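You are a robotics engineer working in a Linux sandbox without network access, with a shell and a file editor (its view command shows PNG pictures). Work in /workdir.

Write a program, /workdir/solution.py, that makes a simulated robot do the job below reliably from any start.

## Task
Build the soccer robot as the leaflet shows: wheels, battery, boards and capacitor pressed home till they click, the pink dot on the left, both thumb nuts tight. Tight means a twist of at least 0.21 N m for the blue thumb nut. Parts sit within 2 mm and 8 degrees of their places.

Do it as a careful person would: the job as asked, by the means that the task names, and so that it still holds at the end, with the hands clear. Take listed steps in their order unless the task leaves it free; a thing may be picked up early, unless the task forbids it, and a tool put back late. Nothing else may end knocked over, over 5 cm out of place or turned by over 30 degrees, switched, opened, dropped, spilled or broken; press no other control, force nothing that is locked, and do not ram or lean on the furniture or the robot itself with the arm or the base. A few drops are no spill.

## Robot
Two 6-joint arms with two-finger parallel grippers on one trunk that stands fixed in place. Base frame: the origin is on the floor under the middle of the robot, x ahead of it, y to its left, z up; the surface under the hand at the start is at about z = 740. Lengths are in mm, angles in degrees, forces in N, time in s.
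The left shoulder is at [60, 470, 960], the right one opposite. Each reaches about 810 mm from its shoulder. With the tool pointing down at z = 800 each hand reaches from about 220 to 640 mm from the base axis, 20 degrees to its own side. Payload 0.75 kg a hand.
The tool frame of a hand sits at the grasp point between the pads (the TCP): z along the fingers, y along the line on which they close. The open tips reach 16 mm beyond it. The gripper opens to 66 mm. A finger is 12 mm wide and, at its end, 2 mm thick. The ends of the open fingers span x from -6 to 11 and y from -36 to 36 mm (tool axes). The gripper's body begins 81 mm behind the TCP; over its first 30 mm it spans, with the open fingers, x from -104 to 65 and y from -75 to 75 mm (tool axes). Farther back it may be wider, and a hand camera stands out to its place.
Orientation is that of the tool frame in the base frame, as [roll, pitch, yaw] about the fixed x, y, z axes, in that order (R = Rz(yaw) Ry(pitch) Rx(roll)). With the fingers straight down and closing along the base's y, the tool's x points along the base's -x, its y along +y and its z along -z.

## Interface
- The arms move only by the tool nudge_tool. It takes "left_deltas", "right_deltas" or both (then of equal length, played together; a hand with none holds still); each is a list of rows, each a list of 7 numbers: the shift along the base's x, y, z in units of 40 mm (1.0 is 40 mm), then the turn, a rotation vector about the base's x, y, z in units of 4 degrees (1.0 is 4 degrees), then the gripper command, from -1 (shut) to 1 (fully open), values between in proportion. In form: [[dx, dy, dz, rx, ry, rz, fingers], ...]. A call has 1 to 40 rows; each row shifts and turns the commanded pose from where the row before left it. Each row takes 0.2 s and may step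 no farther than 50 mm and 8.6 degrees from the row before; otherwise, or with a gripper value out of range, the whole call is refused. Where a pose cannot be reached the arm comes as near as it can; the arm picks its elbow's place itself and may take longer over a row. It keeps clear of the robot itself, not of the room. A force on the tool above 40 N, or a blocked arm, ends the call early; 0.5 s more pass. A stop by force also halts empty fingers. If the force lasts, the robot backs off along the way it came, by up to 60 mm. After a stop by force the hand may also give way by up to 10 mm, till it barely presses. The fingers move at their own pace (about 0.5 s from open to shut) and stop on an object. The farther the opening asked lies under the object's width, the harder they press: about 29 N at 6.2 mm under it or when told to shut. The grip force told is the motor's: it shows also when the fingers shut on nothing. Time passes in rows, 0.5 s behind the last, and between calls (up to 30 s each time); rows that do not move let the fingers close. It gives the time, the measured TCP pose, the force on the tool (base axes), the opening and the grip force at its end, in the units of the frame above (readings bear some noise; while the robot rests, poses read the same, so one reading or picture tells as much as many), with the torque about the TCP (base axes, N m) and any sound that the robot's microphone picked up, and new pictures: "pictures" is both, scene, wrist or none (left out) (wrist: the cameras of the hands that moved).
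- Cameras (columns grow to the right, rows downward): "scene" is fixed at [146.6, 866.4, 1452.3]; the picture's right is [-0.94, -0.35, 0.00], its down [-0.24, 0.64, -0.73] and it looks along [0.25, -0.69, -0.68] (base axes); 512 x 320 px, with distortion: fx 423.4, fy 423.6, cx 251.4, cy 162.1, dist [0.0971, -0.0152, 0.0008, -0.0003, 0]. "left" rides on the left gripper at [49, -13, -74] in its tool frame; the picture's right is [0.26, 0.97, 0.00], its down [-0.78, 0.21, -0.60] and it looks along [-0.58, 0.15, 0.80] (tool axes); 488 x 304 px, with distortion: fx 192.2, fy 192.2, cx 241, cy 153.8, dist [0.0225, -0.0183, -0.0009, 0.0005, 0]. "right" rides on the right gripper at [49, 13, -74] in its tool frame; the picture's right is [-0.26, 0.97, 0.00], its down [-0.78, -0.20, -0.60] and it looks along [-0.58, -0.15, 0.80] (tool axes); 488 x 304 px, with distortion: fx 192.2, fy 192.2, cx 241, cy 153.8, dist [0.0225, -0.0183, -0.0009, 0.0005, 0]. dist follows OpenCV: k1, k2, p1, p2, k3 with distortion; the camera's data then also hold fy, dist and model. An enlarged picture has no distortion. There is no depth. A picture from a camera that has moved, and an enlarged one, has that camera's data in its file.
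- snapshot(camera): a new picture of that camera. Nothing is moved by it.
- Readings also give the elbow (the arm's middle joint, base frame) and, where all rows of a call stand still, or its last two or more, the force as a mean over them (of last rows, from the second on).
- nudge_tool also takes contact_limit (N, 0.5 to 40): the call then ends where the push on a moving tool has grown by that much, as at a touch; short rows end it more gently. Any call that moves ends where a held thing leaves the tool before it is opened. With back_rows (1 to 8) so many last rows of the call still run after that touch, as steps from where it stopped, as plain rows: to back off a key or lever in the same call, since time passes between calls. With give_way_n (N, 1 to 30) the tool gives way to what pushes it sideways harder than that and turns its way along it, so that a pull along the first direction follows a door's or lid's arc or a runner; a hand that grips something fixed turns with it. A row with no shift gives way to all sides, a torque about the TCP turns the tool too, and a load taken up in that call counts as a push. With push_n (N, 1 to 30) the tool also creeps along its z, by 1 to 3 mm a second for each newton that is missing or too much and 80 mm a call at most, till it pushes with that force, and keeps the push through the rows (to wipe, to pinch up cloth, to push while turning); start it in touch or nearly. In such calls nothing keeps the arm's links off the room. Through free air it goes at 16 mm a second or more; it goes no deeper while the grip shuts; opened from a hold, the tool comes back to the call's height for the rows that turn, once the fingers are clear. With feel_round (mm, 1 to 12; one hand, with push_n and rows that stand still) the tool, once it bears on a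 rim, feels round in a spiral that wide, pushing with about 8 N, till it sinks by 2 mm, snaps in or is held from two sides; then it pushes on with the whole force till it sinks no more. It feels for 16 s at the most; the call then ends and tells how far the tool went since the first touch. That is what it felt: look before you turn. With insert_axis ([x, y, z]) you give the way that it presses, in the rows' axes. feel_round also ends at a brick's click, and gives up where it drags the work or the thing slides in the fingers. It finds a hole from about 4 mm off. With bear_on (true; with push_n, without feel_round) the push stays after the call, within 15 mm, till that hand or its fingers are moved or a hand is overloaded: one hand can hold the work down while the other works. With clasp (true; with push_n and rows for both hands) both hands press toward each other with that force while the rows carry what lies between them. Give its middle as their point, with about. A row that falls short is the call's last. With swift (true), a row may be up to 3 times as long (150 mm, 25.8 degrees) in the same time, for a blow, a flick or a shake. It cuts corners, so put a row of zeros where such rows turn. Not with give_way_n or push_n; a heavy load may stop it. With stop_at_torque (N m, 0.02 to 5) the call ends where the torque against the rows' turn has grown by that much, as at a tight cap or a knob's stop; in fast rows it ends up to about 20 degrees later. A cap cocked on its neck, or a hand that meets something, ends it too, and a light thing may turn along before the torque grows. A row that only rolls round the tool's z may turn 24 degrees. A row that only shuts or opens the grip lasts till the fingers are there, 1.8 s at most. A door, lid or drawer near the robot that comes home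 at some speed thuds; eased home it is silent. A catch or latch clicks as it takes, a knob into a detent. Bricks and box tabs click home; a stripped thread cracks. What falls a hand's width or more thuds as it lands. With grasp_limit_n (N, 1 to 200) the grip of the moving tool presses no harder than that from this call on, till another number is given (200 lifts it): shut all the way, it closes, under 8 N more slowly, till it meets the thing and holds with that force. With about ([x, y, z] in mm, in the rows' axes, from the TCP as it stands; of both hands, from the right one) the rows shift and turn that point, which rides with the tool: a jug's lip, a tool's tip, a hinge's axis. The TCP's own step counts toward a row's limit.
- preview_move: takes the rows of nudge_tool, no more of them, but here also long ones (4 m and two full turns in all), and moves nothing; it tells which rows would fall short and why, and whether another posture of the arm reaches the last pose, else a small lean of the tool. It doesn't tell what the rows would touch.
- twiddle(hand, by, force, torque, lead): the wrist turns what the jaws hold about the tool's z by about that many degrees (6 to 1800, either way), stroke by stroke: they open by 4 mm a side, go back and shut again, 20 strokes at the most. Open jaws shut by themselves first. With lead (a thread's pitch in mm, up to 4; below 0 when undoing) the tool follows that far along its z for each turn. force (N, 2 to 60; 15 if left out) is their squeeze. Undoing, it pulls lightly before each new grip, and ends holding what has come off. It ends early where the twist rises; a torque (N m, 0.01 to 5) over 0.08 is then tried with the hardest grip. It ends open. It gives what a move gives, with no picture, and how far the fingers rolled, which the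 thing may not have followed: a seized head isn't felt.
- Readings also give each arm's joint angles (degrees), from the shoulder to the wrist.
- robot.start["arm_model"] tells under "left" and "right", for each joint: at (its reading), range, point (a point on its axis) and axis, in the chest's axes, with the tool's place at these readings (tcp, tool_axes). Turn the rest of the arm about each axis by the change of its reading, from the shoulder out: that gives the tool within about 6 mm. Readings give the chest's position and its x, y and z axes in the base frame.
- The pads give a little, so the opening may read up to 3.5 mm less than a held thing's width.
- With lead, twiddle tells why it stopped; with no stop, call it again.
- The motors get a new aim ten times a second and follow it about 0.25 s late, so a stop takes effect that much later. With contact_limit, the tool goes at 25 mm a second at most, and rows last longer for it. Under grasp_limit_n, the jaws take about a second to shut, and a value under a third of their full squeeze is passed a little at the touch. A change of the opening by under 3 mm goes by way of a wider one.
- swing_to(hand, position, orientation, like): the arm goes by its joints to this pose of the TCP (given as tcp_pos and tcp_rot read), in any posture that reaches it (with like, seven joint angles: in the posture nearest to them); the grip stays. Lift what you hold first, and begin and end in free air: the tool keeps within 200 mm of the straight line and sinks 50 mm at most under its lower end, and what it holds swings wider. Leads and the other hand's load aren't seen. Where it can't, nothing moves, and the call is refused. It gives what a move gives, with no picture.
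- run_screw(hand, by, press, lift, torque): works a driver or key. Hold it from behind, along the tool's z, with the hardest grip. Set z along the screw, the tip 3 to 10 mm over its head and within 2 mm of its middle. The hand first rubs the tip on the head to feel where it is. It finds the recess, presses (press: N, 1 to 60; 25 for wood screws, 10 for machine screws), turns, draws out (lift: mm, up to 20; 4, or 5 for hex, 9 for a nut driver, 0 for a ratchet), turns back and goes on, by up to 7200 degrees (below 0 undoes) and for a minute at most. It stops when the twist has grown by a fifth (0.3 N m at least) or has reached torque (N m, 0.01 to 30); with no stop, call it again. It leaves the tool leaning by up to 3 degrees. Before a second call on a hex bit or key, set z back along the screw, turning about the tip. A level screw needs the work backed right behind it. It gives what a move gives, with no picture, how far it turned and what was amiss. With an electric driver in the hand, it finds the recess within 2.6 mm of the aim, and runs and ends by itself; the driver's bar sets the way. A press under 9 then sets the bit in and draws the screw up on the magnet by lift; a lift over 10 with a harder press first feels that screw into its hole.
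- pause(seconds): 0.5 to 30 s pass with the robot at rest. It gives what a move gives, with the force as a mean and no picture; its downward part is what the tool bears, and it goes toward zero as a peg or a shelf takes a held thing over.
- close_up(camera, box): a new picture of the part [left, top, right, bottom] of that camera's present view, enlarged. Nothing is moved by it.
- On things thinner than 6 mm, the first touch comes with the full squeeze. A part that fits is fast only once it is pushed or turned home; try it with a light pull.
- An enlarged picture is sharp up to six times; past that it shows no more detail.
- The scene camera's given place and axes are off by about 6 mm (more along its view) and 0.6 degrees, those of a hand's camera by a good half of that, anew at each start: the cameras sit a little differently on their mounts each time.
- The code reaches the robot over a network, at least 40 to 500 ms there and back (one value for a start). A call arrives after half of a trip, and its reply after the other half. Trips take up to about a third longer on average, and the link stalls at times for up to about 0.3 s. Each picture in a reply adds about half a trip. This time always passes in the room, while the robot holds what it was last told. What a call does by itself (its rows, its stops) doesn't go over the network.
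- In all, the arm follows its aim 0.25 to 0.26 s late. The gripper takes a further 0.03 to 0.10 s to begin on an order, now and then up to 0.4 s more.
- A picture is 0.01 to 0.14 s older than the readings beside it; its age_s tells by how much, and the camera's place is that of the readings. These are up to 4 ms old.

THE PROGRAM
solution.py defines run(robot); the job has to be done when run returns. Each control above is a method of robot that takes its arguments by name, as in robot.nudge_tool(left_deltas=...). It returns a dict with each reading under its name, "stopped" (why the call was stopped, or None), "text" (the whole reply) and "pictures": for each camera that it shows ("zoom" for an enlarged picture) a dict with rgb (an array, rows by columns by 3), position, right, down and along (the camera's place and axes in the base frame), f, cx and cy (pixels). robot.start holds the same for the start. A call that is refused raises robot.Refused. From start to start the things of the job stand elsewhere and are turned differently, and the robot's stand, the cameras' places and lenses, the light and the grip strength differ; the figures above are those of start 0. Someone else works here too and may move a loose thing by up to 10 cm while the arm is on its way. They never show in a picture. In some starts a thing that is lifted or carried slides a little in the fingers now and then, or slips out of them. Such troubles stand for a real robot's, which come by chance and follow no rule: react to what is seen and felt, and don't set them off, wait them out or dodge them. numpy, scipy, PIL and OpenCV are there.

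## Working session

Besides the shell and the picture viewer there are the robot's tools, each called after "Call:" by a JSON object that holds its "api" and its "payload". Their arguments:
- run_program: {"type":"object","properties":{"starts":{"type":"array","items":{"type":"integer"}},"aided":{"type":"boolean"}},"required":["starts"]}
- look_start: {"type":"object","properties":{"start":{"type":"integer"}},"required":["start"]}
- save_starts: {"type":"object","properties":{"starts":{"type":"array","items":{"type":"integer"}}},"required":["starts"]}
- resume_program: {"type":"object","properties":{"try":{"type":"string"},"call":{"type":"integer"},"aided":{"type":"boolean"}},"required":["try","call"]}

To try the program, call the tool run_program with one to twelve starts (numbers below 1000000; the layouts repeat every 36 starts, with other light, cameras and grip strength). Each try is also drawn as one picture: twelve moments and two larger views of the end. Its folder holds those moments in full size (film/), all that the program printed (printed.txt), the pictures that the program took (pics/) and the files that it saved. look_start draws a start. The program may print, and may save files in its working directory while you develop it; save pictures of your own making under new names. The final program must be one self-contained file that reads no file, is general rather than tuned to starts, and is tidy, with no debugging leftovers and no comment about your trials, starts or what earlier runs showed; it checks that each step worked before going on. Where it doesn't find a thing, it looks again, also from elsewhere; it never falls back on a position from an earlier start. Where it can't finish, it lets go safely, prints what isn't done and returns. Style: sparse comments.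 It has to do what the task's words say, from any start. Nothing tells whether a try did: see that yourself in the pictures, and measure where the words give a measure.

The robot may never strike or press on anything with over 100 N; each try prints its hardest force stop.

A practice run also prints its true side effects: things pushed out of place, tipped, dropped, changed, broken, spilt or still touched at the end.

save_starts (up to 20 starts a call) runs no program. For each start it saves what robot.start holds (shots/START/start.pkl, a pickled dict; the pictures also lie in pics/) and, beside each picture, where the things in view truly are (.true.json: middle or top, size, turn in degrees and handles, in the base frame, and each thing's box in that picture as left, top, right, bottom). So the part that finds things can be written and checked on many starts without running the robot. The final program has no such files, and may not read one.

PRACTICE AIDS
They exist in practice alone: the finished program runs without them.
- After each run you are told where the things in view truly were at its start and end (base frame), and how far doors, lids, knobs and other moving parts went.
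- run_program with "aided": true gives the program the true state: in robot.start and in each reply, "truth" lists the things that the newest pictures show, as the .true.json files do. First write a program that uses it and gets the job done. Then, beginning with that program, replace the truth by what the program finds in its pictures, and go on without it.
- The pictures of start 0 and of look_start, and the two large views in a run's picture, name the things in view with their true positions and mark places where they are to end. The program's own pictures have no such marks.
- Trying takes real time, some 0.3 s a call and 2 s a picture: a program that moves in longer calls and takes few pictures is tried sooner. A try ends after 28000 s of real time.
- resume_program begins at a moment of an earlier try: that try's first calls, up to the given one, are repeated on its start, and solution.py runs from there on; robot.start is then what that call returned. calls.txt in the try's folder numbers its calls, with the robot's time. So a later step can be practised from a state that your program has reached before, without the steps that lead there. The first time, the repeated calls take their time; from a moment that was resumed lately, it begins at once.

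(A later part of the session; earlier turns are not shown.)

Call:
{"api": "run_program", "payload": {"starts": [31,32,33,34,35,56,59,62,63,64,60]}}

```text
start 31: the program ran to its end; ended at 1570 s after 796 calls; force stops 0; side effects: none; picture: runs/046_start31/film.png
truly, at the start (base frame, mm): gear motor middle [282.0, 414.0, 774.0], turned 106.0 degrees; gear motor middle [597.0, 130.0, 774.0], turned 86.0 degrees; gear motor middle [589.0, 22.0, 774.0], turned 98.0 degrees; gear motor middle [339.0, -11.0, 774.0], turned 111.0 degrees; kicker solenoid middle [539.0, 279.0, 752.0], turned 36.0 degrees; green circuit deck middle [533.0, -185.0, 766.0], turned -90.0 degrees; black marker bar middle [310.0, -211.0, 756.0], turned -86.0 degrees; white spacer middle [616.0, 186.0, 760.0], turned -155.0 degrees; white spacer middle [320.0, -392.0, 760.0], turned -62.0 degrees; yellow robot wheel middle [303.0, 208.0, 748.0], turned -92.0 degrees; yellow robot wheel middle [346.0, 343.0, 748.0], turned -165.0 degrees; yellow robot wheel middle [340.0, 525.0, 748.0], turned -167.0 degrees; orange battery middle [584.0, -415.0, 753.0], turned -131.0 degrees; red driver board middle [394.0, -153.0, 768.0], turned -90.0 degrees; blue control board middle [394.0, -229.0, 768.0], turned -90.0 degrees; black capacitor middle [449.0, -303.0, 762.0], turned 16.0 degrees
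truly, at the end (base frame, mm): gear motor middle [413.0, -12.0, 788.0], turned 145.0 degrees; gear motor middle [413.0, 92.0, 788.0], turned -145.0 degrees; gear motor middle [494.0, -5.0, 788.0], turned 45.0 degrees; gear motor middle [495.0, 85.0, 788.0], turned 135.0 degrees; kicker solenoid middle [396.0, 40.0, 786.0], turned -90.0 degrees; green circuit deck middle [458.0, 41.0, 811.0], turned -90.0 degrees; black marker bar middle [310.0, -211.0, 756.0], turned -86.0 degrees; white spacer middle [616.0, 186.0, 760.0], turned -155.0 degrees; white spacer middle [320.0, -392.0, 760.0], turned -62.0 degrees; yellow robot wheel middle [516.0, 105.0, 788.0], turned -45.0 degrees; yellow robot wheel middle [515.0, -26.0, 788.0], turned 45.0 degrees; yellow robot wheel middle [397.0, -35.0, 788.0], turned 145.0 degrees; yellow robot wheel middle [397.0, 116.0, 788.0], turned 35.0 degrees; orange battery middle [455.0, 38.0, 819.0], turned -91.0 degrees; red driver board middle [499.0, 66.0, 829.0], turned -90.0 degrees; blue control board middle [499.0, 12.0, 829.0], turned -91.0 degrees

start 32: the program ran to its end; ended at 1459 s after 547 calls; force stops 1, the hardest at 40 N; side effects: bot motor is still touched; picture: runs/046_start32/film.png
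truly, at the start (base frame, mm): gear motor middle [376.0, 318.0, 774.0], turned -56.0 degrees; gear motor middle [376.0, 203.0, 774.0], turned -137.0 degrees; gear motor middle [683.0, 141.0, 774.0], turned -7.0 degrees; gear motor middle [676.0, 236.0, 774.0], turned 173.0 degrees; kicker solenoid middle [363.0, 86.0, 752.0], turned 96.0 degrees; green circuit deck middle [633.0, -235.0, 766.0], turned -90.0 degrees; black marker bar middle [415.0, -265.0, 756.0], turned -90.0 degrees; white spacer middle [436.0, -82.0, 760.0], turned -121.0 degrees; white spacer middle [343.0, -333.0, 760.0], turned -64.0 degrees; yellow robot wheel middle [459.0, 146.0, 748.0], turned -75.0 degrees; yellow robot wheel middle [447.0, 287.0, 748.0], turned -91.0 degrees; yellow robot wheel middle [464.0, 386.0, 748.0], turned 108.0 degrees; yellow robot wheel middle [663.0, 332.0, 748.0], turned -52.0 degrees; orange battery middle [637.0, -388.0, 753.0], turned -144.0 degrees; red driver board middle [494.0, -203.0, 768.0], turned -90.0 degrees; blue control board middle [494.0, -279.0, 768.0], turned -90.0 degrees
truly, at the end (base frame, mm): gear motor middle [376.0, 318.0, 774.0], turned -56.0 degrees; gear motor middle [512.0, 42.0, 831.0], turned 35.0 degrees; gear motor middle [683.0, 141.0, 774.0], turned -7.0 degrees; gear motor middle [475.0, 36.0, 783.0], turned 0.0 degrees; kicker solenoid middle [481.0, 61.0, 770.0], turned -94.0 degrees; green circuit deck middle [633.0, -235.0, 766.0], turned -90.0 degrees; black marker bar middle [415.0, -265.0, 756.0], turned -90.0 degrees; white spacer middle [436.0, -82.0, 760.0], turned -121.0 degrees; white spacer middle [343.0, -333.0, 760.0], turned -64.0 degrees; yellow robot wheel middle [459.0, 146.0, 748.0], turned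 -75.0 degrees; yellow robot wheel middle [447.0, 287.0, 748.0], turned -91.0 degrees; yellow robot wheel middle [464.0, 386.0, 748.0], turned 108.0 degrees; yellow robot wheel middle [663.0, 332.0, 748.0], turned -52.0 degrees; orange battery middle [637.0, -388.0, 753.0], turned -144.0 degrees; red driver board middle [494.0, -203.0, 768.0], turned -90.0 degrees; blue control board middle [494.0, -279.0, 768.0], turned -90.0 degrees

start 33: the program ran to its end; ended at 1742 s after 971 calls; force stops 0; side effects: bot control is still touched; picture: runs/046_start33/film.png
truly, at the start (base frame, mm): gear motor middle [610.0, 128.0, 774.0], turned -131.0 degrees; gear motor middle [304.0, 497.0, 774.0], turned -132.0 degrees; gear motor middle [530.0, 327.0, 774.0], turned -108.0 degrees; gear motor middle [311.0, 418.0, 774.0], turned -137.0 degrees; kicker solenoid middle [589.0, 239.0, 752.0], turned -25.0 degrees; green circuit deck middle [565.0, -129.0, 765.0], turned 92.0 degrees; black marker bar middle [315.0, -165.0, 756.0], turned -90.0 degrees; white spacer middle [380.0, 229.0, 760.0], turned -99.0 degrees; white spacer middle [275.0, -303.0, 760.0], turned -165.0 degrees; yellow robot wheel middle [326.0, 139.0, 748.0], turned -59.0 degrees; yellow robot wheel middle [288.0, 243.0, 748.0], turned -119.0 degrees; yellow robot wheel middle [363.0, 345.0, 748.0], turned 4.0 degrees; yellow robot wheel middle [581.0, 400.0, 748.0], turned 29.0 degrees; orange battery middle [584.0, -330.0, 753.0], turned -86.0 degrees; red driver board middle [394.0, -103.0, 768.0], turned -90.0 degrees; blue control board middle [394.0, -179.0, 768.0], turned -90.0 degrees
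truly, at the end (base frame, mm): gear motor middle [495.0, 135.0, 789.0], turned -45.0 degrees; gear motor middle [495.0, 45.0, 788.0], turned 44.0 degrees; gear motor middle [413.0, 37.0, 789.0], turned 144.0 degrees; gear motor middle [414.0, 142.0, 789.0], turned -146.0 degrees; kicker solenoid middle [397.0, 90.0, 786.0], turned -90.0 degrees; green circuit deck middle [459.0, 89.0, 811.0], turned -90.0 degrees; black marker bar middle [315.0, -165.0, 756.0], turned -90.0 degrees; white spacer middle [370.0, 651.0, 760.0], turned -100.0 degrees; white spacer middle [275.0, -303.0, 760.0], turned -165.0 degrees; yellow robot wheel middle [516.0, 155.0, 789.0], turned -45.0 degrees; yellow robot wheel middle [397.0, 13.0, 789.0], turned -36.0 degrees; yellow robot wheel middle [398.0, 166.0, 789.0], turned 34.0 degrees; yellow robot wheel middle [515.0, 24.0, 788.0], turned -136.0 degrees; orange battery middle [456.0, 87.0, 819.0], turned -90.0 degrees; red driver board middle [394.0, -103.0, 768.0], turned -90.0 degrees; blue control board middle [500.0, 59.0, 839.0], turned 89.0 degrees

start 34: the program ran to its end; ended at 1742 s after 802 calls; force stops 0; side effects: none; picture: runs/046_start34/film.png
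truly, at the start (base frame, mm): gear motor middle [383.0, -33.0, 774.0], turned -74.0 degrees; gear motor middle [558.0, 109.0, 774.0], turned -167.0 degrees; gear motor middle [634.0, -84.0, 774.0], turned 138.0 degrees; gear motor middle [297.0, 148.0, 774.0], turned 54.0 degrees; kicker solenoid middle [383.0, 391.0, 752.0], turned 17.0 degrees; green circuit deck middle [583.0, -285.0, 766.0], turned -90.0 degrees; black marker bar middle [356.0, -314.0, 756.0], turned -95.0 degrees; white spacer middle [521.0, 66.0, 760.0], turned -101.0 degrees; white spacer middle [326.0, -63.0, 760.0], turned 156.0 degrees; yellow robot wheel middle [385.0, 100.0, 748.0], turned -97.0 degrees; yellow robot wheel middle [381.0, 195.0, 748.0], turned 53.0 degrees; yellow robot wheel middle [348.0, 285.0, 748.0], turned -80.0 degrees; yellow robot wheel middle [692.0, 242.0, 748.0], turned -135.0 degrees; orange battery middle [553.0, -452.0, 753.0], turned 77.0 degrees; red driver board middle [444.0, -253.0, 768.0], turned -90.0 degrees; blue control board middle [444.0, -329.0, 768.0], turned -90.0 degrees
truly, at the end (base frame, mm): gear motor middle [465.0, -113.0, 788.0], turned -34.0 degrees; gear motor middle [544.0, -14.0, 789.0], turned 136.0 degrees; gear motor middle [546.0, -103.0, 789.0], turned 46.0 degrees; gear motor middle [462.0, -9.0, 788.0], turned -144.0 degrees; kicker solenoid middle [446.0, -60.0, 786.0], turned -89.0 degrees; green circuit deck middle [509.0, -60.0, 811.0], turned -89.0 degrees; black marker bar middle [356.0, -314.0, 756.0], turned -95.0 degrees; white spacer middle [521.0, 66.0, 760.0], turned -101.0 degrees; white spacer middle [326.0, -63.0, 760.0], turned 156.0 degrees; yellow robot wheel middle [445.0, 15.0, 788.0], turned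 -144.0 degrees; yellow robot wheel middle [449.0, -137.0, 788.0], turned -34.0 degrees; yellow robot wheel middle [567.0, -123.0, 789.0], turned -134.0 degrees; yellow robot wheel middle [564.0, 7.0, 789.0], turned -44.0 degrees; orange battery middle [506.0, -63.0, 819.0], turned -89.0 degrees; red driver board middle [549.0, -33.0, 829.0], turned -89.0 degrees; blue control board middle [550.0, -87.0, 829.0], turned -89.0 degrees

start 35: the program ran to its end; ended at 1129 s after 604 calls; force stops 12, the hardest at 40 N; side effects: none; picture: runs/046_start35/film.png
truly, at the start (base frame, mm): gear motor middle [535.0, 84.0, 774.0], turned 4.0 degrees; gear motor middle [665.0, 198.0, 774.0], turned 18.0 degrees; gear motor middle [606.0, -33.0, 774.0], turned 28.0 degrees; gear motor middle [276.0, 257.0, 774.0], turned 162.0 degrees; kicker solenoid middle [412.0, 394.0, 752.0], turned -122.0 degrees; green circuit deck middle [517.0, -385.0, 764.0], turned 55.0 degrees; black marker bar middle [302.0, -365.0, 756.0], turned -91.0 degrees; white spacer middle [273.0, 202.0, 760.0], turned -122.0 degrees; white spacer middle [601.0, -115.0, 760.0], turned 144.0 degrees; yellow robot wheel middle [286.0, 35.0, 748.0], turned -86.0 degrees; yellow robot wheel middle [336.0, 142.0, 748.0], turned 14.0 degrees; yellow robot wheel middle [369.0, 281.0, 748.0], turned 173.0 degrees; yellow robot wheel middle [684.0, 271.0, 748.0], turned 124.0 degrees; orange battery middle [543.0, -571.0, 753.0], turned -3.0 degrees; red driver board middle [394.0, -303.0, 768.0], turned -90.0 degrees; blue control board middle [394.0, -379.0, 768.0], turned -90.0 degrees
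truly, at the end (base frame, mm): gear motor middle [494.0, -156.0, 788.0], turned 43.0 degrees; gear motor middle [497.0, -66.0, 788.0], turned 133.0 degrees; gear motor middle [412.0, -161.0, 789.0], turned 143.0 degrees; gear motor middle [415.0, -57.0, 789.0], turned -147.0 degrees; kicker solenoid middle [396.0, -108.0, 786.0], turned -92.0 degrees; green circuit deck middle [517.0, -385.0, 764.0], turned 55.0 degrees; black marker bar middle [302.0, -365.0, 756.0], turned -91.0 degrees; white spacer middle [273.0, 202.0, 760.0], turned -122.0 degrees; white spacer middle [601.0, -115.0, 760.0], turned 144.0 degrees; yellow robot wheel middle [514.0, -177.0, 788.0], turned 43.0 degrees; yellow robot wheel middle [399.0, -33.0, 789.0], turned 33.0 degrees; yellow robot wheel middle [395.0, -184.0, 789.0], turned 143.0 degrees; yellow robot wheel middle [277.0, 70.0, 748.0], turned 100.0 degrees; orange battery middle [543.0, -571.0, 753.0], turned -3.0 degrees; red driver board middle [394.0, -303.0, 768.0], turned -90.0 degrees; blue control board middle [394.0, -379.0, 768.0], turned -90.0 degrees

start 56: the program ran to its end; ended at 1394 s after 752 calls; force stops 0; side effects: none; picture: runs/046_start56/film.png
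truly, at the start (base frame, mm): gear motor middle [359.0, 329.0, 774.0], turned 164.0 degrees; gear motor middle [611.0, 166.0, 774.0], turned -34.0 degrees; gear motor middle [276.0, 208.0, 774.0], turned -166.0 degrees; gear motor middle [302.0, -134.0, 774.0], turned -101.0 degrees; kicker solenoid middle [548.0, 51.0, 752.0], turned 35.0 degrees; green circuit deck middle [497.0, -283.0, 766.0], turned 5.0 degrees; black marker bar middle [315.0, -315.0, 756.0], turned -90.0 degrees; white spacer middle [438.0, 64.0, 760.0], turned 35.0 degrees; white spacer middle [592.0, -47.0, 760.0], turned -6.0 degrees; yellow robot wheel middle [293.0, 102.0, 748.0], turned 99.0 degrees; yellow robot wheel middle [364.0, 196.0, 748.0], turned -90.0 degrees; yellow robot wheel middle [286.0, 344.0, 748.0], turned 13.0 degrees; yellow robot wheel middle [523.0, 167.0, 748.0], turned -95.0 degrees; orange battery middle [538.0, -580.0, 753.0], turned 98.0 degrees; red driver board middle [394.0, -253.0, 768.0], turned -90.0 degrees; blue control board middle [394.0, -329.0, 768.0], turned -90.0 degrees
truly, at the end (base frame, mm): gear motor middle [415.0, -7.0, 788.0], turned -146.0 degrees; gear motor middle [494.0, -106.0, 789.0], turned 44.0 degrees; gear motor middle [412.0, -111.0, 788.0], turned -36.0 degrees; gear motor middle [496.0, -16.0, 789.0], turned -46.0 degrees; kicker solenoid middle [396.0, -58.0, 786.0], turned -91.0 degrees; green circuit deck middle [458.0, -61.0, 811.0], turned -91.0 degrees; black marker bar middle [315.0, -315.0, 756.0], turned -90.0 degrees; white spacer middle [438.0, 64.0, 760.0], turned 35.0 degrees; white spacer middle [592.0, -47.0, 760.0], turned -6.0 degrees; yellow robot wheel middle [399.0, 17.0, 788.0], turned 34.0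 degrees; yellow robot wheel middle [514.0, -127.0, 789.0], turned -136.0 degrees; yellow robot wheel middle [395.0, -134.0, 788.0], turned 144.0 degrees; yellow robot wheel middle [517.0, 4.0, 789.0], turned -46.0 degrees; orange battery middle [455.0, -63.0, 818.0], turned -91.0 degrees; red driver board middle [499.0, -35.0, 829.0], turned -91.0 degrees; blue control board middle [498.0, -89.0, 829.0], turned -91.0 degrees

start 59: the program ran to its end; ended at 1674 s after 947 calls; force stops 0; side effects: none; picture: runs/046_start59/film.png
truly, at the start (base frame, mm): gear motor middle [551.0, 87.0, 774.0], turned -115.0 degrees; gear motor middle [544.0, 245.0, 774.0], turned 92.0 degrees; gear motor middle [315.0, 280.0, 774.0], turned 89.0 degrees; gear motor middle [652.0, -18.0, 774.0], turned 49.0 degrees; kicker solenoid middle [409.0, 70.0, 752.0], turned -64.0 degrees; green circuit deck middle [583.0, -285.0, 766.0], turned -90.0 degrees; black marker bar middle [365.0, -315.0, 756.0], turned -90.0 degrees; white spacer middle [322.0, -162.0, 760.0], turned -176.0 degrees; white spacer middle [381.0, -178.0, 760.0], turned 9.0 degrees; yellow robot wheel middle [323.0, 119.0, 748.0], turned 62.0 degrees; yellow robot wheel middle [393.0, 238.0, 748.0], turned 49.0 degrees; yellow robot wheel middle [337.0, 389.0, 748.0], turned -156.0 degrees; yellow robot wheel middle [621.0, 369.0, 748.0], turned -85.0 degrees; orange battery middle [556.0, -421.0, 753.0], turned -52.0 degrees; red driver board middle [444.0, -253.0, 768.0], turned -90.0 degrees; blue control board middle [444.0, -329.0, 768.0], turned -90.0 degrees
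truly, at the end (base frame, mm): gear motor middle [546.0, -15.0, 788.0], turned 134.0 degrees; gear motor middle [465.0, -6.0, 788.0], turned 33.0 degrees; gear motor middle [463.0, -111.0, 788.0], turned -36.0 degrees; gear motor middle [544.0, -106.0, 788.0], turned 44.0 degrees; kicker solenoid middle [446.0, -58.0, 786.0], turned -91.0 degrees; green circuit deck middle [509.0, -59.0, 811.0], turned -91.0 degrees; black marker bar middle [365.0, -315.0, 756.0], turned -90.0 degrees; white spacer middle [322.0, -162.0, 760.0], turned -176.0 degrees; white spacer middle [381.0, -178.0, 760.0], turned 9.0 degrees; yellow robot wheel middle [449.0, 18.0, 788.0], turned 33.0 degrees; yellow robot wheel middle [445.0, -134.0, 788.0], turned -36.0 degrees; yellow robot wheel middle [567.0, 5.0, 788.0], turned -46.0 degrees; yellow robot wheel middle [564.0, -127.0, 788.0], turned 43.0 degrees; orange battery middle [506.0, -61.0, 819.0], turned -91.0 degrees; red driver board middle [550.0, -34.0, 829.0], turned -91.0 degrees; blue control board middle [549.0, -88.0, 829.0], turned -91.0 degrees

start 62: the program ran to its end; ended at 1601 s after 836 calls; force stops 0; side effects: bot wheel on the floor; picture: runs/046_start62/film.png
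truly, at the start (base frame, mm): gear motor middle [541.0, 436.0, 752.0], turned -85.0 degrees; gear motor middle [568.0, 222.0, 774.0], turned -175.0 degrees; gear motor middle [637.0, -4.0, 774.0], turned 164.0 degrees; kicker solenoid middle [640.0, 91.0, 752.0], turned 88.0 degrees; green circuit deck middle [586.0, -201.0, 766.0], turned -6.0 degrees; black marker bar middle [365.0, -215.0, 756.0], turned -90.0 degrees; white spacer middle [310.0, 392.0, 760.0], turned -70.0 degrees; white spacer middle [325.0, -20.0, 760.0], turned -180.0 degrees; yellow robot wheel middle [409.0, 199.0, 748.0], turned -76.0 degrees; yellow robot wheel middle [404.0, 331.0, 748.0], turned -144.0 degrees; yellow robot wheel middle [381.0, 463.0, 748.0], turned 54.0 degrees; yellow robot wheel middle [705.0, 390.0, 748.0], turned 118.0 degrees; orange battery middle [596.0, -385.0, 753.0], turned -30.0 degrees; red driver board middle [444.0, -153.0, 768.0], turned -90.0 degrees; blue control board middle [444.0, -229.0, 768.0], turned -90.0 degrees; black capacitor middle [433.0, -304.0, 766.0], turned -16.0 degrees
truly, at the end (base frame, mm): gear motor middle [465.0, -13.0, 789.0], turned 146.0 degrees; gear motor middle [462.0, 92.0, 788.0], turned 36.0 degrees; kicker solenoid middle [446.0, 39.0, 786.0], turned -89.0 degrees; green circuit deck middle [586.0, -201.0, 766.0], turned -6.0 degrees; black marker bar middle [365.0, -215.0, 756.0], turned -90.0 degrees; white spacer middle [310.0, 392.0, 760.0], turned -70.0 degrees; white spacer middle [302.0, -14.0, 748.0], turned -107.0 degrees; yellow robot wheel middle [449.0, -37.0, 789.0], turned -34.0 degrees; yellow robot wheel middle [564.0, 107.0, 788.0], turned 136.0 degrees; yellow robot wheel middle [-731.0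, 4219.0, 8.0], turned -86.0 degrees; yellow robot wheel middle [445.0, 115.0, 788.0], turned 36.0 degrees; orange battery middle [596.0, -385.0, 753.0], turned -30.0 degrees; red driver board middle [444.0, -153.0, 768.0], turned -90.0 degrees; blue control board middle [444.0, -229.0, 768.0], turned -90.0 degrees; black capacitor middle [433.0, -304.0, 766.0], turned -16.0 degrees; blue thumb nut middle [337.0, 146.0, 747.0], turned -86.0 degrees
 Missing('the %s is nowhere to be seen' % name)
<run_path>.Missing: the wheel is nowhere to be seen

['fit the wheel', 'fit the deck', 'fit the battery', 'fit the capacitor', 'fit the blue', 'fit the red', 'fit the spacer', 'fit the spacer', 'fit the bar', 'fit the nut', 'fit the nut', 'tighten the nut', 'tighten the nut'] troubles 5

start 63: the program ran to its end; ended at 1836 s after 817 calls; force stops 0; side effects: none; picture: runs/046_start63/film.png
truly, at the start (base frame, mm): gear motor middle [298.0, 170.0, 774.0], turned 108.0 degrees; gear motor middle [304.0, 8.0, 774.0], turned 88.0 degrees; gear motor middle [595.0, 414.0, 774.0], turned 102.0 degrees; gear motor middle [382.0, 455.0, 774.0], turned -137.0 degrees; kicker solenoid middle [585.0, -38.0, 752.0], turned 174.0 degrees; green circuit deck middle [533.0, -235.0, 766.0], turned -90.0 degrees; black marker bar middle [311.0, -265.0, 756.0], turned -93.0 degrees; white spacer middle [385.0, -140.0, 760.0], turned 156.0 degrees; white spacer middle [296.0, -99.0, 760.0], turned -141.0 degrees; yellow robot wheel middle [366.0, 146.0, 748.0], turned -7.0 degrees; yellow robot wheel middle [313.0, 268.0, 748.0], turned 106.0 degrees; yellow robot wheel middle [314.0, 412.0, 748.0], turned -87.0 degrees; yellow robot wheel middle [615.0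, 241.0, 748.0], turned -45.0 degrees; orange battery middle [542.0, -460.0, 753.0], turned 25.0 degrees; red driver board middle [394.0, -203.0, 768.0], turned -90.0 degrees; blue control board middle [394.0, -279.0, 768.0], turned -90.0 degrees
truly, at the end (base frame, mm): gear motor middle [413.0, 42.0, 788.0], turned -144.0 degrees; gear motor middle [415.0, -62.0, 788.0], turned 146.0 degrees; gear motor middle [496.0, -54.0, 789.0], turned -134.0 degrees; kicker solenoid middle [396.0, -10.0, 786.0], turned -89.0 degrees; green circuit deck middle [459.0, -9.0, 811.0], turned -89.0 degrees; black marker bar middle [311.0, -265.0, 756.0], turned -93.0 degrees; white spacer middle [396.0, -570.0, 760.0], turned 157.0 degrees; white spacer middle [296.0, -99.0, 760.0], turned -141.0 degrees; yellow robot wheel middle [396.0, 66.0, 788.0], turned -144.0 degrees; yellow robot wheel middle [398.0, -86.0, 788.0], turned -34.0 degrees; yellow robot wheel middle [516.0, -74.0, 789.0], turned 46.0 degrees; yellow robot wheel middle [515.0, 57.0, 789.0], turned -44.0 degrees; orange battery middle [455.0, -11.0, 818.0], turned -89.0 degrees; red driver board middle [394.0, -203.0, 768.0], turned -90.0 degrees; blue control board middle [394.0, -279.0, 768.0], turned -90.0 degrees; black capacitor middle [407.0, 17.0, 828.0], turned -89.0 degrees

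start 64: the program ran to its end; ended at 1446 s after 819 calls; force stops 0; side effects: none; picture: runs/046_start64/film.png
truly, at the start (base frame, mm): gear motor middle [281.0, 137.0, 774.0], turned 101.0 degrees; gear motor middle [333.0, 120.0, 774.0], turned 87.0 degrees; gear motor middle [503.0, 167.0, 774.0], turned 83.0 degrees; gear motor middle [535.0, 364.0, 774.0], turned 45.0 degrees; kicker solenoid middle [596.0, -41.0, 752.0], turned 58.0 degrees; green circuit deck middle [533.0, -185.0, 766.0], turned -90.0 degrees; black marker bar middle [301.0, -213.0, 756.0], turned -92.0 degrees; white spacer middle [333.0, -66.0, 760.0], turned 22.0 degrees; white spacer middle [338.0, -408.0, 760.0], turned -22.0 degrees; yellow robot wheel middle [310.0, 213.0, 748.0], turned -71.0 degrees; yellow robot wheel middle [314.0, 309.0, 748.0], turned -27.0 degrees; yellow robot wheel middle [334.0, 399.0, 748.0], turned -99.0 degrees; yellow robot wheel middle [528.0, 459.0, 748.0], turned -18.0 degrees; orange battery middle [540.0, -335.0, 753.0], turned 106.0 degrees; red driver board middle [394.0, -153.0, 768.0], turned -90.0 degrees; blue control board middle [394.0, -229.0, 768.0], turned -90.0 degrees
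truly, at the end (base frame, mm): gear motor middle [415.0, 93.0, 788.0], turned -147.0 degrees; gear motor middle [496.0, 84.0, 788.0], turned 133.0 degrees; gear motor middle [412.0, -11.0, 788.0], turned -36.0 degrees; gear motor middle [494.0, -6.0, 789.0], turned 43.0 degrees; kicker solenoid middle [396.0, 41.0, 786.0], turned -92.0 degrees; green circuit deck middle [459.0, 40.0, 811.0], turned -91.0 degrees; black marker bar middle [301.0, -213.0, 756.0], turned -92.0 degrees; white spacer middle [333.0, -66.0, 760.0], turned 22.0 degrees; white spacer middle [338.0, -408.0, 760.0], turned -22.0 degrees; yellow robot wheel middle [517.0, 104.0, 788.0], turned -47.0 degrees; yellow robot wheel middle [514.0, -27.0, 789.0], turned 43.0 degrees; yellow robot wheel middle [395.0, -34.0, 788.0], turned -36.0 degrees; yellow robot wheel middle [399.0, 117.0, 788.0], turned 33.0 degrees; orange battery middle [456.0, 38.0, 819.0], turned -91.0 degrees; red driver board middle [500.0, 65.0, 829.0], turned -91.0 degrees; blue control board middle [499.0, 11.0, 829.0], turned -92.0 degrees

start 60: the program ran to its end; ended at 1348 s after 745 calls; force stops 0; side effects: none; picture: runs/046_start60/film.png
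truly, at the start (base frame, mm): gear motor middle [274.0, 316.0, 774.0], turned 107.0 degrees; gear motor middle [284.0, 382.0, 774.0], turned -34.0 degrees; gear motor middle [282.0, 105.0, 774.0], turned -2.0 degrees; gear motor middle [276.0, -138.0, 774.0], turned -74.0 degrees; kicker solenoid middle [582.0, 224.0, 752.0], turned -110.0 degrees; green circuit deck middle [511.0, -283.0, 766.0], turned -7.0 degrees; black marker bar middle [315.0, -315.0, 756.0], turned -90.0 degrees; white spacer middle [281.0, -16.0, 760.0], turned -78.0 degrees; white spacer middle [349.0, -12.0, 760.0], turned 131.0 degrees; yellow robot wheel middle [340.0, 110.0, 748.0], turned -90.0 degrees; yellow robot wheel middle [307.0, 211.0, 748.0], turned 179.0 degrees; yellow robot wheel middle [354.0, 335.0, 748.0], turned -96.0 degrees; yellow robot wheel middle [617.0, 389.0, 748.0], turned -169.0 degrees; orange battery middle [591.0, -470.0, 753.0], turned -179.0 degrees; red driver board middle [394.0, -253.0, 768.0], turned -90.0 degrees; blue control board middle [394.0, -329.0, 768.0], turned -90.0 degrees
truly, at the end (base frame, mm): gear motor middle [495.0, -15.0, 789.0], turned -44.0 degrees; kicker solenoid middle [396.0, -60.0, 786.0], turned -90.0 degrees; green circuit deck middle [458.0, -60.0, 811.0], turned -90.0 degrees; black marker bar middle [315.0, -315.0, 756.0], turned -90.0 degrees; white spacer middle [281.0, -16.0, 760.0], turned -78.0 degrees; white spacer middle [349.0, -12.0, 760.0], turned 131.0 degrees; yellow robot wheel middle [396.0, 16.0, 788.0], turned -145.0 degrees; yellow robot wheel middle [516.0, -125.0, 789.0], turned 45.0 degrees; yellow robot wheel middle [397.0, -136.0, 788.0], turned -34.0 degrees; yellow robot wheel middle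 [515.0, 6.0, 789.0], turned -44.0 degrees; orange battery middle [456.0, -62.0, 819.0], turned -90.0 degrees; red driver board middle [499.0, -33.0, 829.0], turned -90.0 degrees; blue control board middle [499.0, -87.0, 829.0], turned -89.0 degrees; black capacitor middle [406.0, -34.0, 828.0], turned -88.0 degrees; blue thumb nut middle [455.0, 47.0, 747.0], turned 115.0 degrees; blue thumb nut middle [291.0, -92.0, 747.0], turned 93.0 degrees
```

```bash
cd /workdir; for r in runs/046_*; do echo "== $r"; grep "TROUBLE\|FINISHED\|ENOUGH\|refound\|Error" $r/log.txt | cut -c1-200; tail -1 $r/log.txt | cut -c1-150; done
```

```text
== runs/046_start31
314 TROUBLE the motor slipped out
673 refound motor 2 (array([345.7, -12.4, 774. ]), np.float64(0.79), array([ 0., -0.,  1.]))
1570 SAVED 7 call 796 min 58 cpu 265 rss 373
== runs/046_start32
447 TROUBLE the motor does not sit in its place
682 TROUBLE the motor does not sit in its place
727 TROUBLE the left arm was stopped: stopped in row 6 (left hand): the force on the tool passed its limit at 40 N (the readings are from after the stop); the commanded pose is now the measured one
746 TROUBLE the chassis is not where it was
814 TROUBLE the chassis is not where it was
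879 TROUBLE the chassis is not where it was
959 TROUBLE the chassis is not where it was
1122 TROUBLE the chassis is not where it was
1189 TROUBLE the chassis is not where it was
1266 TROUBLE the chassis is not where it was
1366 TROUBLE the chassis is not where it was
1457.6 ENOUGH TROUBLE the chassis is not where it was
1457.6 ENOUGH TROUBLE the chassis is not where it was
== runs/046_start33
746 TROUBLE the wheel is not where it was
968 refound wheel 2 (array([618.8, 491. , 747.8]), np.float64(0.93), array([ 0., -0.,  1.]))
1653 TROUBLE the blue does not go in
1739.8 ENOUGH
1739.8 ENOUGH
== runs/046_start34
262 TROUBLE the solenoid is not where it was
277 refound solenoid 2 (array([340.6, 431.9, 752. ]), np.float64(0.75), array([0., 0., 1.]))
1742 SAVED 7 call 802 min 62 cpu 241 rss 387
== runs/046_start35
1026 TROUBLE the left arm was stopped: stopped in row 9 (left hand): the force on the tool passed its limit at 40 N (the readings are from after the stop) (hand on the other arm); the commanded pose i
1038 TROUBLE the left arm was stopped: stopped in row 11 (left hand): the force on the tool passed its limit at 40 N (the readings are from after the stop) (hand on the other arm); the commanded pose 
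1047 TROUBLE the left arm was stopped: stopped in row 12 (left hand): the force on the tool passed its limit at 40 N (the readings are from after the stop) (hand on the other arm); the commanded pose 
1055 TROUBLE the left arm was stopped: stopped in row 11 (left hand): the force on the tool passed its limit at 40 N (the readings are from after the stop) (hand on the other arm); the commanded pose 
1065 TROUBLE the left arm was stopped: stopped in row 11 (left hand): the force on the tool passed its limit at 40 N (the readings are from after the stop) (hand on the other arm); the commanded pose 
1076 TROUBLE the left arm was stopped: stopped in row 12 (left hand): the force on the tool passed its limit at 40 N (the readings are from after the stop) (hand on the other arm); the commanded pose 
1084 TROUBLE the left arm was stopped: stopped in row 10 (left hand): the force on the tool passed its limit at 40 N (the readings are from after the stop) (hand on the other arm); the commanded pose 
1094 TROUBLE the left arm was stopped: stopped in row 11 (left hand): the force on the tool passed its limit at 40 N (the readings are from after the stop) (hand on the other arm); the commanded pose 
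1101 TROUBLE the left arm was stopped: stopped in row 10 (left hand): the force on the tool passed its limit at 40 N (the readings are from after the stop) (hand on the other arm); the commanded pose 
1111 TROUBLE the left arm was stopped: stopped in row 10 (left hand): the force on the tool passed its limit at 40 N (the readings are from after the stop) (hand on the other arm); the commanded pose 
1121 TROUBLE the left arm was stopped: stopped in row 11 (left hand): the force on the tool passed its limit at 40 N (the readings are from after the stop) (hand on the other arm); the commanded pose 
1129.3 ENOUGH TROUBLE the left arm was stopped: stopped in row 10 (left hand): the force on the tool passed its limit at 40 N (the readings are from after the stop) (hand on the other arm); the comman
1129.3 ENOUGH TROUBLE the left arm was stopped: stopped in row 10 (left hand): the force on the tool passed its limit at 40 N (the readings are from a
== runs/046_start56
1393 SAVED 7 call 752 min 53 cpu 225 rss 292
== runs/046_start59
1340 TROUBLE a straight move leaves the reach of the arm
1674 SAVED 7 call 947 min 64 cpu 297 rss 378
== runs/046_start60
1347 SAVED 7 call 745 min 51 cpu 225 rss 294
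== runs/046_start62
748 TROUBLE the wheel slipped out
981 TROUBLE the wheel has moved between the fingers
1042 TROUBLE the wheel slipped out
1075 refound wheel 2 (array([384.1,  93.2, 747.8]), np.float64(0.77), array([ 0., -0., -1.]))
1167 TROUBLE the wheel has moved between the fingers
1225 TROUBLE the wheel has moved between the fingers
1601 FINISHED ['fit the wheel', 'fit the deck', 'fit the battery', 'fit the capacitor', 'fit the blue', 'fit the red', 'fit the spacer', 'fit the spacer', 'fit the bar', 'fit the nut', 'fit the nut', 
1601 FINISHED ['fit the wheel', 'fit the deck', 'fit the battery', 'fit the capacitor', 'fit the blue', 'fit the red', 'fit the spacer', 'fit the spac
== runs/046_start63
1828.5 ENOUGH
1828.5 ENOUGH
== runs/046_start64
515 TROUBLE a straight move leaves the reach of the arm
684 TROUBLE a straight move leaves the reach of the arm
836 TROUBLE the wheel slipped out
936 refound wheel 2 (array([316.2, 304.8, 747.8]), np.float64(0.94), array([-0.,  0.,  1.]))
1446 SAVED 7 call 819 min 55 cpu 233 rss 292
```

```bash
cd /workdir; W=190 ./tl 046_start32 330 750 | head -130
```

```text
332 gripped motor 23.9 25 [1.6 -0.4 2.1 -0.4 -0.2 0.3]
332 sidestep [0 0 -0.]
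334 #54 find 0.94 [-0.2 1. 0.2] [-0.5 0 0.1] sd 1.0 
334 WAY motor left 3.2 True None [0.9 -0.1 -0.5 -9.1 1.1 31.9]
345 #55 sight 0.89 [0.9 -0.6 -0.3] [-0.1 0.2 0.3] sd 0.18 
345 #56 find 0.93 [0.1 0 0.1] [0.2 0.1 -0.1] sd 1.13 
345 aim [1.9 -2.8 -18.3 -0.6 -0.4 0.2] [0.5 0.4 1.2 1.6 1.6 0.6]
345 watch 2 0.9 (np.float64(4.3), array([12., 164., -97.]))
354 #57 sight 0.88 [0.9 -0.8 -0.1] [-0.1 0.3 0.3] sd 0.17 
354 #58 find 0.95 [0 0.1 0.1] [0.3 0.2 -0.2] sd 1.08 
354 #59 sight 0.79 [0.3 -1. -0.4] [0.6 0.1 0.6] sd 0.14 
354 #60 find 0.90 [-0.1 4.3 -2.4] [-0.5 -0.4 0.1] sd 1.18 
354 news [-0.1 4.3 -2.4 -0.5 -0.3 0.1] 6.7 [0 0 0 -0.3 -0.2 0.1]
354 aim [2.1 -3.1 -17.8 -0.4 -0.3 0.3] [0.3 0.3 0.4 0.8 1. 0.4]
356 near 10.0 [2.1 -1. 0 ] [-0.2 -0.2 0 ] [-7.9 6. 1.9]
356 #61 sight 0.89 [0.8 -0.8 0 ] [-0.1 0.1 0.3] sd 0.16 
356 #62 find 0.95 [0.1 0 0.1] [0.3 0.2 -0.2] sd 1.09 
356 #63 sight 0.80 [0.2 -1.2 -0.6] [0.8 0 0.6] sd 0.13 
356 #64 find 0.95 [1.5 3.1 0.9] [-0.9 -0.7 0.1] sd 1.18 
356 news [1.5 3.1 0.9 -0.9 -0.6 0.1] 9.6 [0.2 0.1 0.5 -0.8 -0.7 0.4]
356 aim [0.7 -1.4 -12.7 0.2 0.2 -0.2] [0.3 0.3 0.4 0.8 1. 0.4]
359 near 3.9 [2.1 -0.6 0 ] [-0.3 -0.1 0.1] [-11. 8.5 0.6]
360 near -0.1 [1.2 -0.9 0 ] [-0.4 -0.2 0.1] [-9.9 8. 2.7]
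362 #65 sight 0.90 [0.9 -0.5 0 ] [-0.1 0.1 0.3] sd 0.17 
362 #66 find 0.92 [-0.1 -0.1 -0.4] [0.3 0.2 -0.2] sd 1.12 
362 #67 sight 0.79 [0.4 -1.3 -0.6] [0.9 0 0.6] sd 0.12 
362 #68 find 0.91 [1.2 3.9 0.8] [-0.6 -0.5 0 ] sd 1.17 
362 news [1.3 3.9 0.7 -0.6 -0.5 0 ] 9.9 [0.1 0.1 0.7 -0.6 -0.5 0.3]
362 aim [0.4 0 -15.1 -0.2 -0.2 0 ] [0.3 0.3 0.4 0.8 1. 0.4]
364 near 10.8 [-0.6 -1.4 0 ] [0 0.7 -0.3] [11.4 -8.8 -3.2]
364 #69 sight 0.89 [0.8 -0.6 -0.1] [-0.1 0.1 0.3] sd 0.15 
364 #70 find 0.93 [-0.1 -0.2 -0.6] [0.4 0.3 -0.2] sd 1.16 
364 #71 sight 0.78 [0.4 -1.3 -0.7] [0.9 0 0.6] sd 0.12 
364 #72 find 0.97 [0.7 4. 0.2] [-0.1 -0.1 -0.1] sd 1.17 
364 news [0.8 4. 0.2 -0.1 -0.1 -0.1] 8.1 [0.1 0.1 0.6 -0.1 -0.1 0.1]
364 aim [-0.3 -1.4 -10.5 0.1 0.1 -0.2] [0.3 0.3 0.4 0.8 1. 0.4]
366 near 4.3 [0 0.2 0 ] [-0.2 -0.2 0.2] [-10.1 7.9 0.4]
367 near 4.3 [-1.7 0.6 0 ] [0.2 0.3 0 ] [1.9 -1.6 4.1]
369 #73 sight 0.90 [0.7 -0.5 0.4] [0 0 0.4] sd 0.19 
369 #74 find 0.96 [-0.1 -0.1 -0.6] [0.5 0.3 -0.2] sd 1.14 
369 #75 sight 0.80 [0.5 -1.1 -0.7] [0.9 0 0.5] sd 0.12 
369 #76 find 0.93 [1.1 3.9 1.4] [-0.7 -0.5 0.1] sd 2.31 
369 news [1.2 3.9 1.4 -0.7 -0.5 0.1] 11.9 [0.1 0.1 0.8 -0.7 -0.5 0.2]
369 aim [0.7 0.8 -20.1 0.3 0.2 0.1] [0.3 0.4 0.4 0.9 1.1 0.4]
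372 near 11.6 [-0.3 0.1 0 ] [-0.1 0.3 -0.1] [-3.9 2.6 1.6]
372 #77 sight 0.89 [0.6 -0.8 -0.4] [-0.1 0 0.3] sd 0.15 
372 #78 find 0.93 [-0.1 -0.2 -0.6] [0.2 0.1 -0.1] sd 1.16 
372 #79 sight 0.79 [0.5 -1.1 -0.7] [0.9 0 0.6] sd 0.12 
372 #80 find 0.97 [0.9 3.4 0 ] [0.1 0.1 0 ] sd 1.17 
372 news [0.9 3.4 0 0.1 0.1 0 ] 5.9 [0.1 0.1 0.4 0.1 0 0.1]
372 aim [-0.1 0.1 -11.2 -0.2 -0.1 -0.1] [0.3 0.3 0.4 0.8 1. 0.4]
374 near 1.5 [1.1 -1.5 0 ] [-0.7 -0.4 0.1] [-0.4 -0.6 2.3]
375 down 17.0 15.5 [0.8 -0.7 0 -0.2 -0.1 0.1] [-4.2 4.1 2.2] 
376 down 13.0 13.7 [0.5 -0.3 0 -0.2 0 0.2] [-7.1 6.9 5. ] 
378 down 10.5 13.6 [0.2 -0.4 0 -0.2 0 0.3] [-9. 8.3 7.2] 
379 down 9.1 12.2 [0.2 -0.4 0 -0.1 0.2 0 ] [-3.2 4.6 10.7] 
380 down 7.7 12.0 [-0.1 -0.8 0 -0.1 0.1 0.3] [-17.8 15.2 9.6] 
385 rocked 5.8 [1.2 -1.6 0 -0.2 -0.1 -0.1] [2.8 1.9 8.3] 
386 down 3.3 5.7 [1. -1.6 0 -0.2 -0.1 0.1] [-6.9 9.8 9.6] 
387 down 1.2 5.3 [0.9 -1.8 0 -0.2 0.1 0.1] [-15.8 15.4 11.3] 
387 #81 sight 0.85 [0.5 -1.5 -0.1] [-0.1 -0.2 0.1] sd 0.11 
387 #82 find 0.54 [0.3 0.2 1.2] [-0.9 -0.7 -1.3] sd 2.65 
387 #83 find 0.81 [-0.6 0.7 -0.6] [-2.9 -2.2 -0.2] sd 1.09 
387 #84 sight 0.84 [0.7 -1.4 -0.8] [0.8 0 0.3] sd 0.14 
387 #85 find 0.81 [0.8 1.9 0.5] [-1.5 -1.1 0.1] sd 1.22 
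387 news [0.8 1.9 0.5 -1.5 -1.1 0.1] 3.4 [0.3 -0.1 1. -1.4 -0.9 0.3]
387 aim [0.6 -2. 0 12.3 8.8 -0.7] [0.3 0.3 0.4 0.8 1. 0.6]
387 left 2.9 [-1.3 0.7 0 12.3 8.8 -0.7] [-15.8 15.4 11.3] 
394 #86 sight 0.83 [0.3 -1.1 -0.5] [0.7 -0.1 0.3] sd 0.13 
394 #87 find 0.26 [-0.1 0.2 0.9] [0.2 0.2 0.1] sd 2.5 
394 #88 sight 0.88 [0.8 -0.6 -0.2] [-0.1 -0.1 0.1] sd 0.19 
394 #89 find 0.77 [-1.4 1.9 1.2] [-4. -2.8 -0.7] sd 5.21 
394 after [-1.4 1.9 1.3 -4. -2.8 -0.7] [0.4 0.6 1.4 4.3 5.2 0.9]
415 #90 sight 0.77 [0.5 -0.4 -0.3] [-0.2 0.1 0 ] sd 0.18 
415 #91 find 0.55 [0.2 0.5 4.7] [-2.8 -1.9 0.5] sd 8.55 
415 after [-1.3 2.4 6. -6.8 -4.8 -0.2] [0.3 0.8 0.6 6.5 8.6 1.6]
430 #92 sight 0.79 [0.3 -0.7 -0.1] [-0.1 0 0.2] sd 0.15 
430 #93 find 0.45 [0 0.3 0.1] [-2. 1.4 0.3] sd 8.12 
447 #94 sight 0.73 [0.3 -0.6 -0.3] [-0.1 -0.2 0 ] sd 0.23 
447 #95 find 0.56 [-0.1 0.1 0 ] [-2.2 1.4 0.4] sd 8.13 
447 after [-1.3 2.4 6. -7.5 -5.4 0.5] [0.4 0.3 0.3 5.8 8.1 1.5]
447 TROUBLE the motor does not sit in its place
447 WAY motor right 5.9 True None [1. 0 -0.2 -12.4 0 24.6]
469 #96 find 0.82 [-1.3 -0.8 -1.3] [-2.5 -1.4 1.8] sd 3.13 
472 #97 find 0.77 [0.2 0 -0.1] [-0.3 -0.3 -0.1] sd 1.09 
475 gripped motor 24.1 25 [-0.2 0.6 0.6 -0.5 -0.2 0.2]
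475 sidestep [0 0 -0.]
477 #98 find 0.74 [1.1 -0.5 -0.8] [-0.9 -0.9 -0.7] sd 0.85 
477 WAY motor right 0.2 True None [1. 0 -0.1 -12.7 0.7 24.8]
485 #99 sight 0.88 [1.1 -1. -1.3] [-0.2 0 -0.1] sd 0.28 
485 #100 find 0.78 [0.6 0.4 -0.6] [0 0 0.] sd 0.98 
485 aim [0.5 -1.3 -20 -0.2 0.1 -0.2] [1. 0.6 1.3 1.4 1.4 0.8]
485 watch 7 1.3 (np.float64(5.2), array([94., -214., -78.]))
494 #101 sight 0.87 [1. -1. -1.] [-0.3 0 -0.2] sd 0.27 
494 #102 find 0.80 [0.5 0.3 -0.6] [0.6 -0.4 0 ] sd 0.98 
494 #103 sight 0.76 [1.2 -1.1 -0.1] [-0.1 0.1 -0.2] sd 0.15 
494 #104 find 0.80 [1.2 -2.7 -4.4] [0.8 -0.6 0.8] sd 2.37 
494 news [1.2 -2.7 -4.4 0.8 -0.6 0.8] 19.5 [0.2 0.1 -0.6 0.4 -0.3 0.6]
494 aim [-0.5 -1.7 -15.9 -1.7 1.2 -1.1] [0.4 0.4 0.4 0.9 1.2 0.6]
496 near 10.0 [0.3 -0.3 0 ] [0 0.1 0 ] [-15.2 -16.1 -1.1]
496 #105 sight 0.89 [0.9 -1.1 -1.1] [-0.2 -0.1 -0.1] sd 0.26 
496 #106 find 0.91 [0.6 0.3 -0.4] [0.4 -0.3 -0.3] sd 0.98 
496 #107 sight 0.78 [1.3 -1.1 -0.1] [-0.1 0.1 -0.2] sd 0.15 
496 #108 find 0.80 [0.5 -1.3 0.2] [0.6 -0.5 0.4] sd 1.19 
496 news [0.5 -1.3 0.2 0.6 -0.4 0.4] 1.4 [0.1 0 -0.1 0.5 -0.4 0.2]
496 aim [0 -0.7 -13. -0.3 0.2 0.3] [0.3 0.4 0.4 0.8 1. 0.5]
499 near 9.4 [-1.8 -2.6 0 ] [-0.5 0.5 -0.1] [2.8 3.7 2.2]
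500 near -4.0 [2. 2.4 0 ] [0.4 -0.2 0 ] [1.9 2.3 1.4]
502 #109 sight 0.89 [0.7 -0.9 -1.2] [-0.2 0 -0.1] sd 0.28 
502 #110 find 0.89 [0.2 0.1 -0.2] [-0.2 0.2 0 ] sd 0.98 
502 #111 sight 0.78 [1.1 -1. -0.2] [-0.1 0.1 -0.2] sd 0.15 
502 #112 find 0.81 [0.5 -1.6 1. ] [0.2 -0.2 0.1] sd 1.28 
502 news [0.5 -1.6 1. 0.2 -0.2 0.1] 3.3 [0 0 0.1 0.3 -0.2 0 ]
502 aim [0.4 1.4 -15.3 0.2 -0.1 0.2] [0.4 0.4 0.4 0.8 1. 0.6]
505 near 13.6 [-0.2 -1.6 0 ] [-0.4 0.3 0 ] [15.1 16. -2.1]
505 #113 sight 0.88 [0.9 -1.1 -1.3] [-0.2 -0.1 -0.1] sd 0.26 
505 #114 find 0.86 [0.1 0.1 -0.1] [-0.1 0.1 -0.1] sd 0.99 
505 #115 sight 0.78 [1.1 -1.1 -0.1] [0 0.1 -0.2] sd 0.15 
505 #116 find 0.75 [0.1 -1.5 0.5] [0.2 -0.2 0.1] sd 1.19 
505 news [0.1 -1.5 0.5 0.2 -0.2 0.1] 1.1 [-0.1 -0.1 0.2 0.2 -0.1 0.1]
505 aim [0.2 -1.7 -13.3 -0.6 0.4 0 ] [0.4 0.4 0.4 0.8 1. 0.6]
507 near 10.1 [-1.5 -0.6 0 ] [-0.8 0.7 -0.1] [13.7 14.4 -2.4]
509 near 6.1 [0.1 -1.8 0 ] [-0.8 0.7 0 ] [14.3 13.6 -2.6]
510 down 21.6 20.8 [1.1 -1.1 0 -0.6 0.5 -0.1] [15.6 18.5 -3.2] 
511 down 18.3 16.0 [2.1 -0.4 0 -0.6 0.4 -0.3] [16.3 18.5 -3.5] 
512 down 13.5 15.0 [0.2 -0.4 0 -0.8 0.6 -0.3] [13.7 15.2 -1.6] 
513 down 11.0 10.5 [-0.2 0.2 0 -1. 1. -0.4] [17.2 16.8 -3.2] 
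515 down 8.0 8.2 [0.1 -0.2 0 -1.3 1.2 -0.6] [16.5 17.8 -3.6] 
516 down 4.8 5.1 [0.9 -1. 0 -0.2 0.2 -0.3] [-13.5 -16.5 1.5] 
517 down 2.3 1.0 [0.3 -0.6 0 0 0 -0.1] [-14.9 -15.7 0.2] 
```

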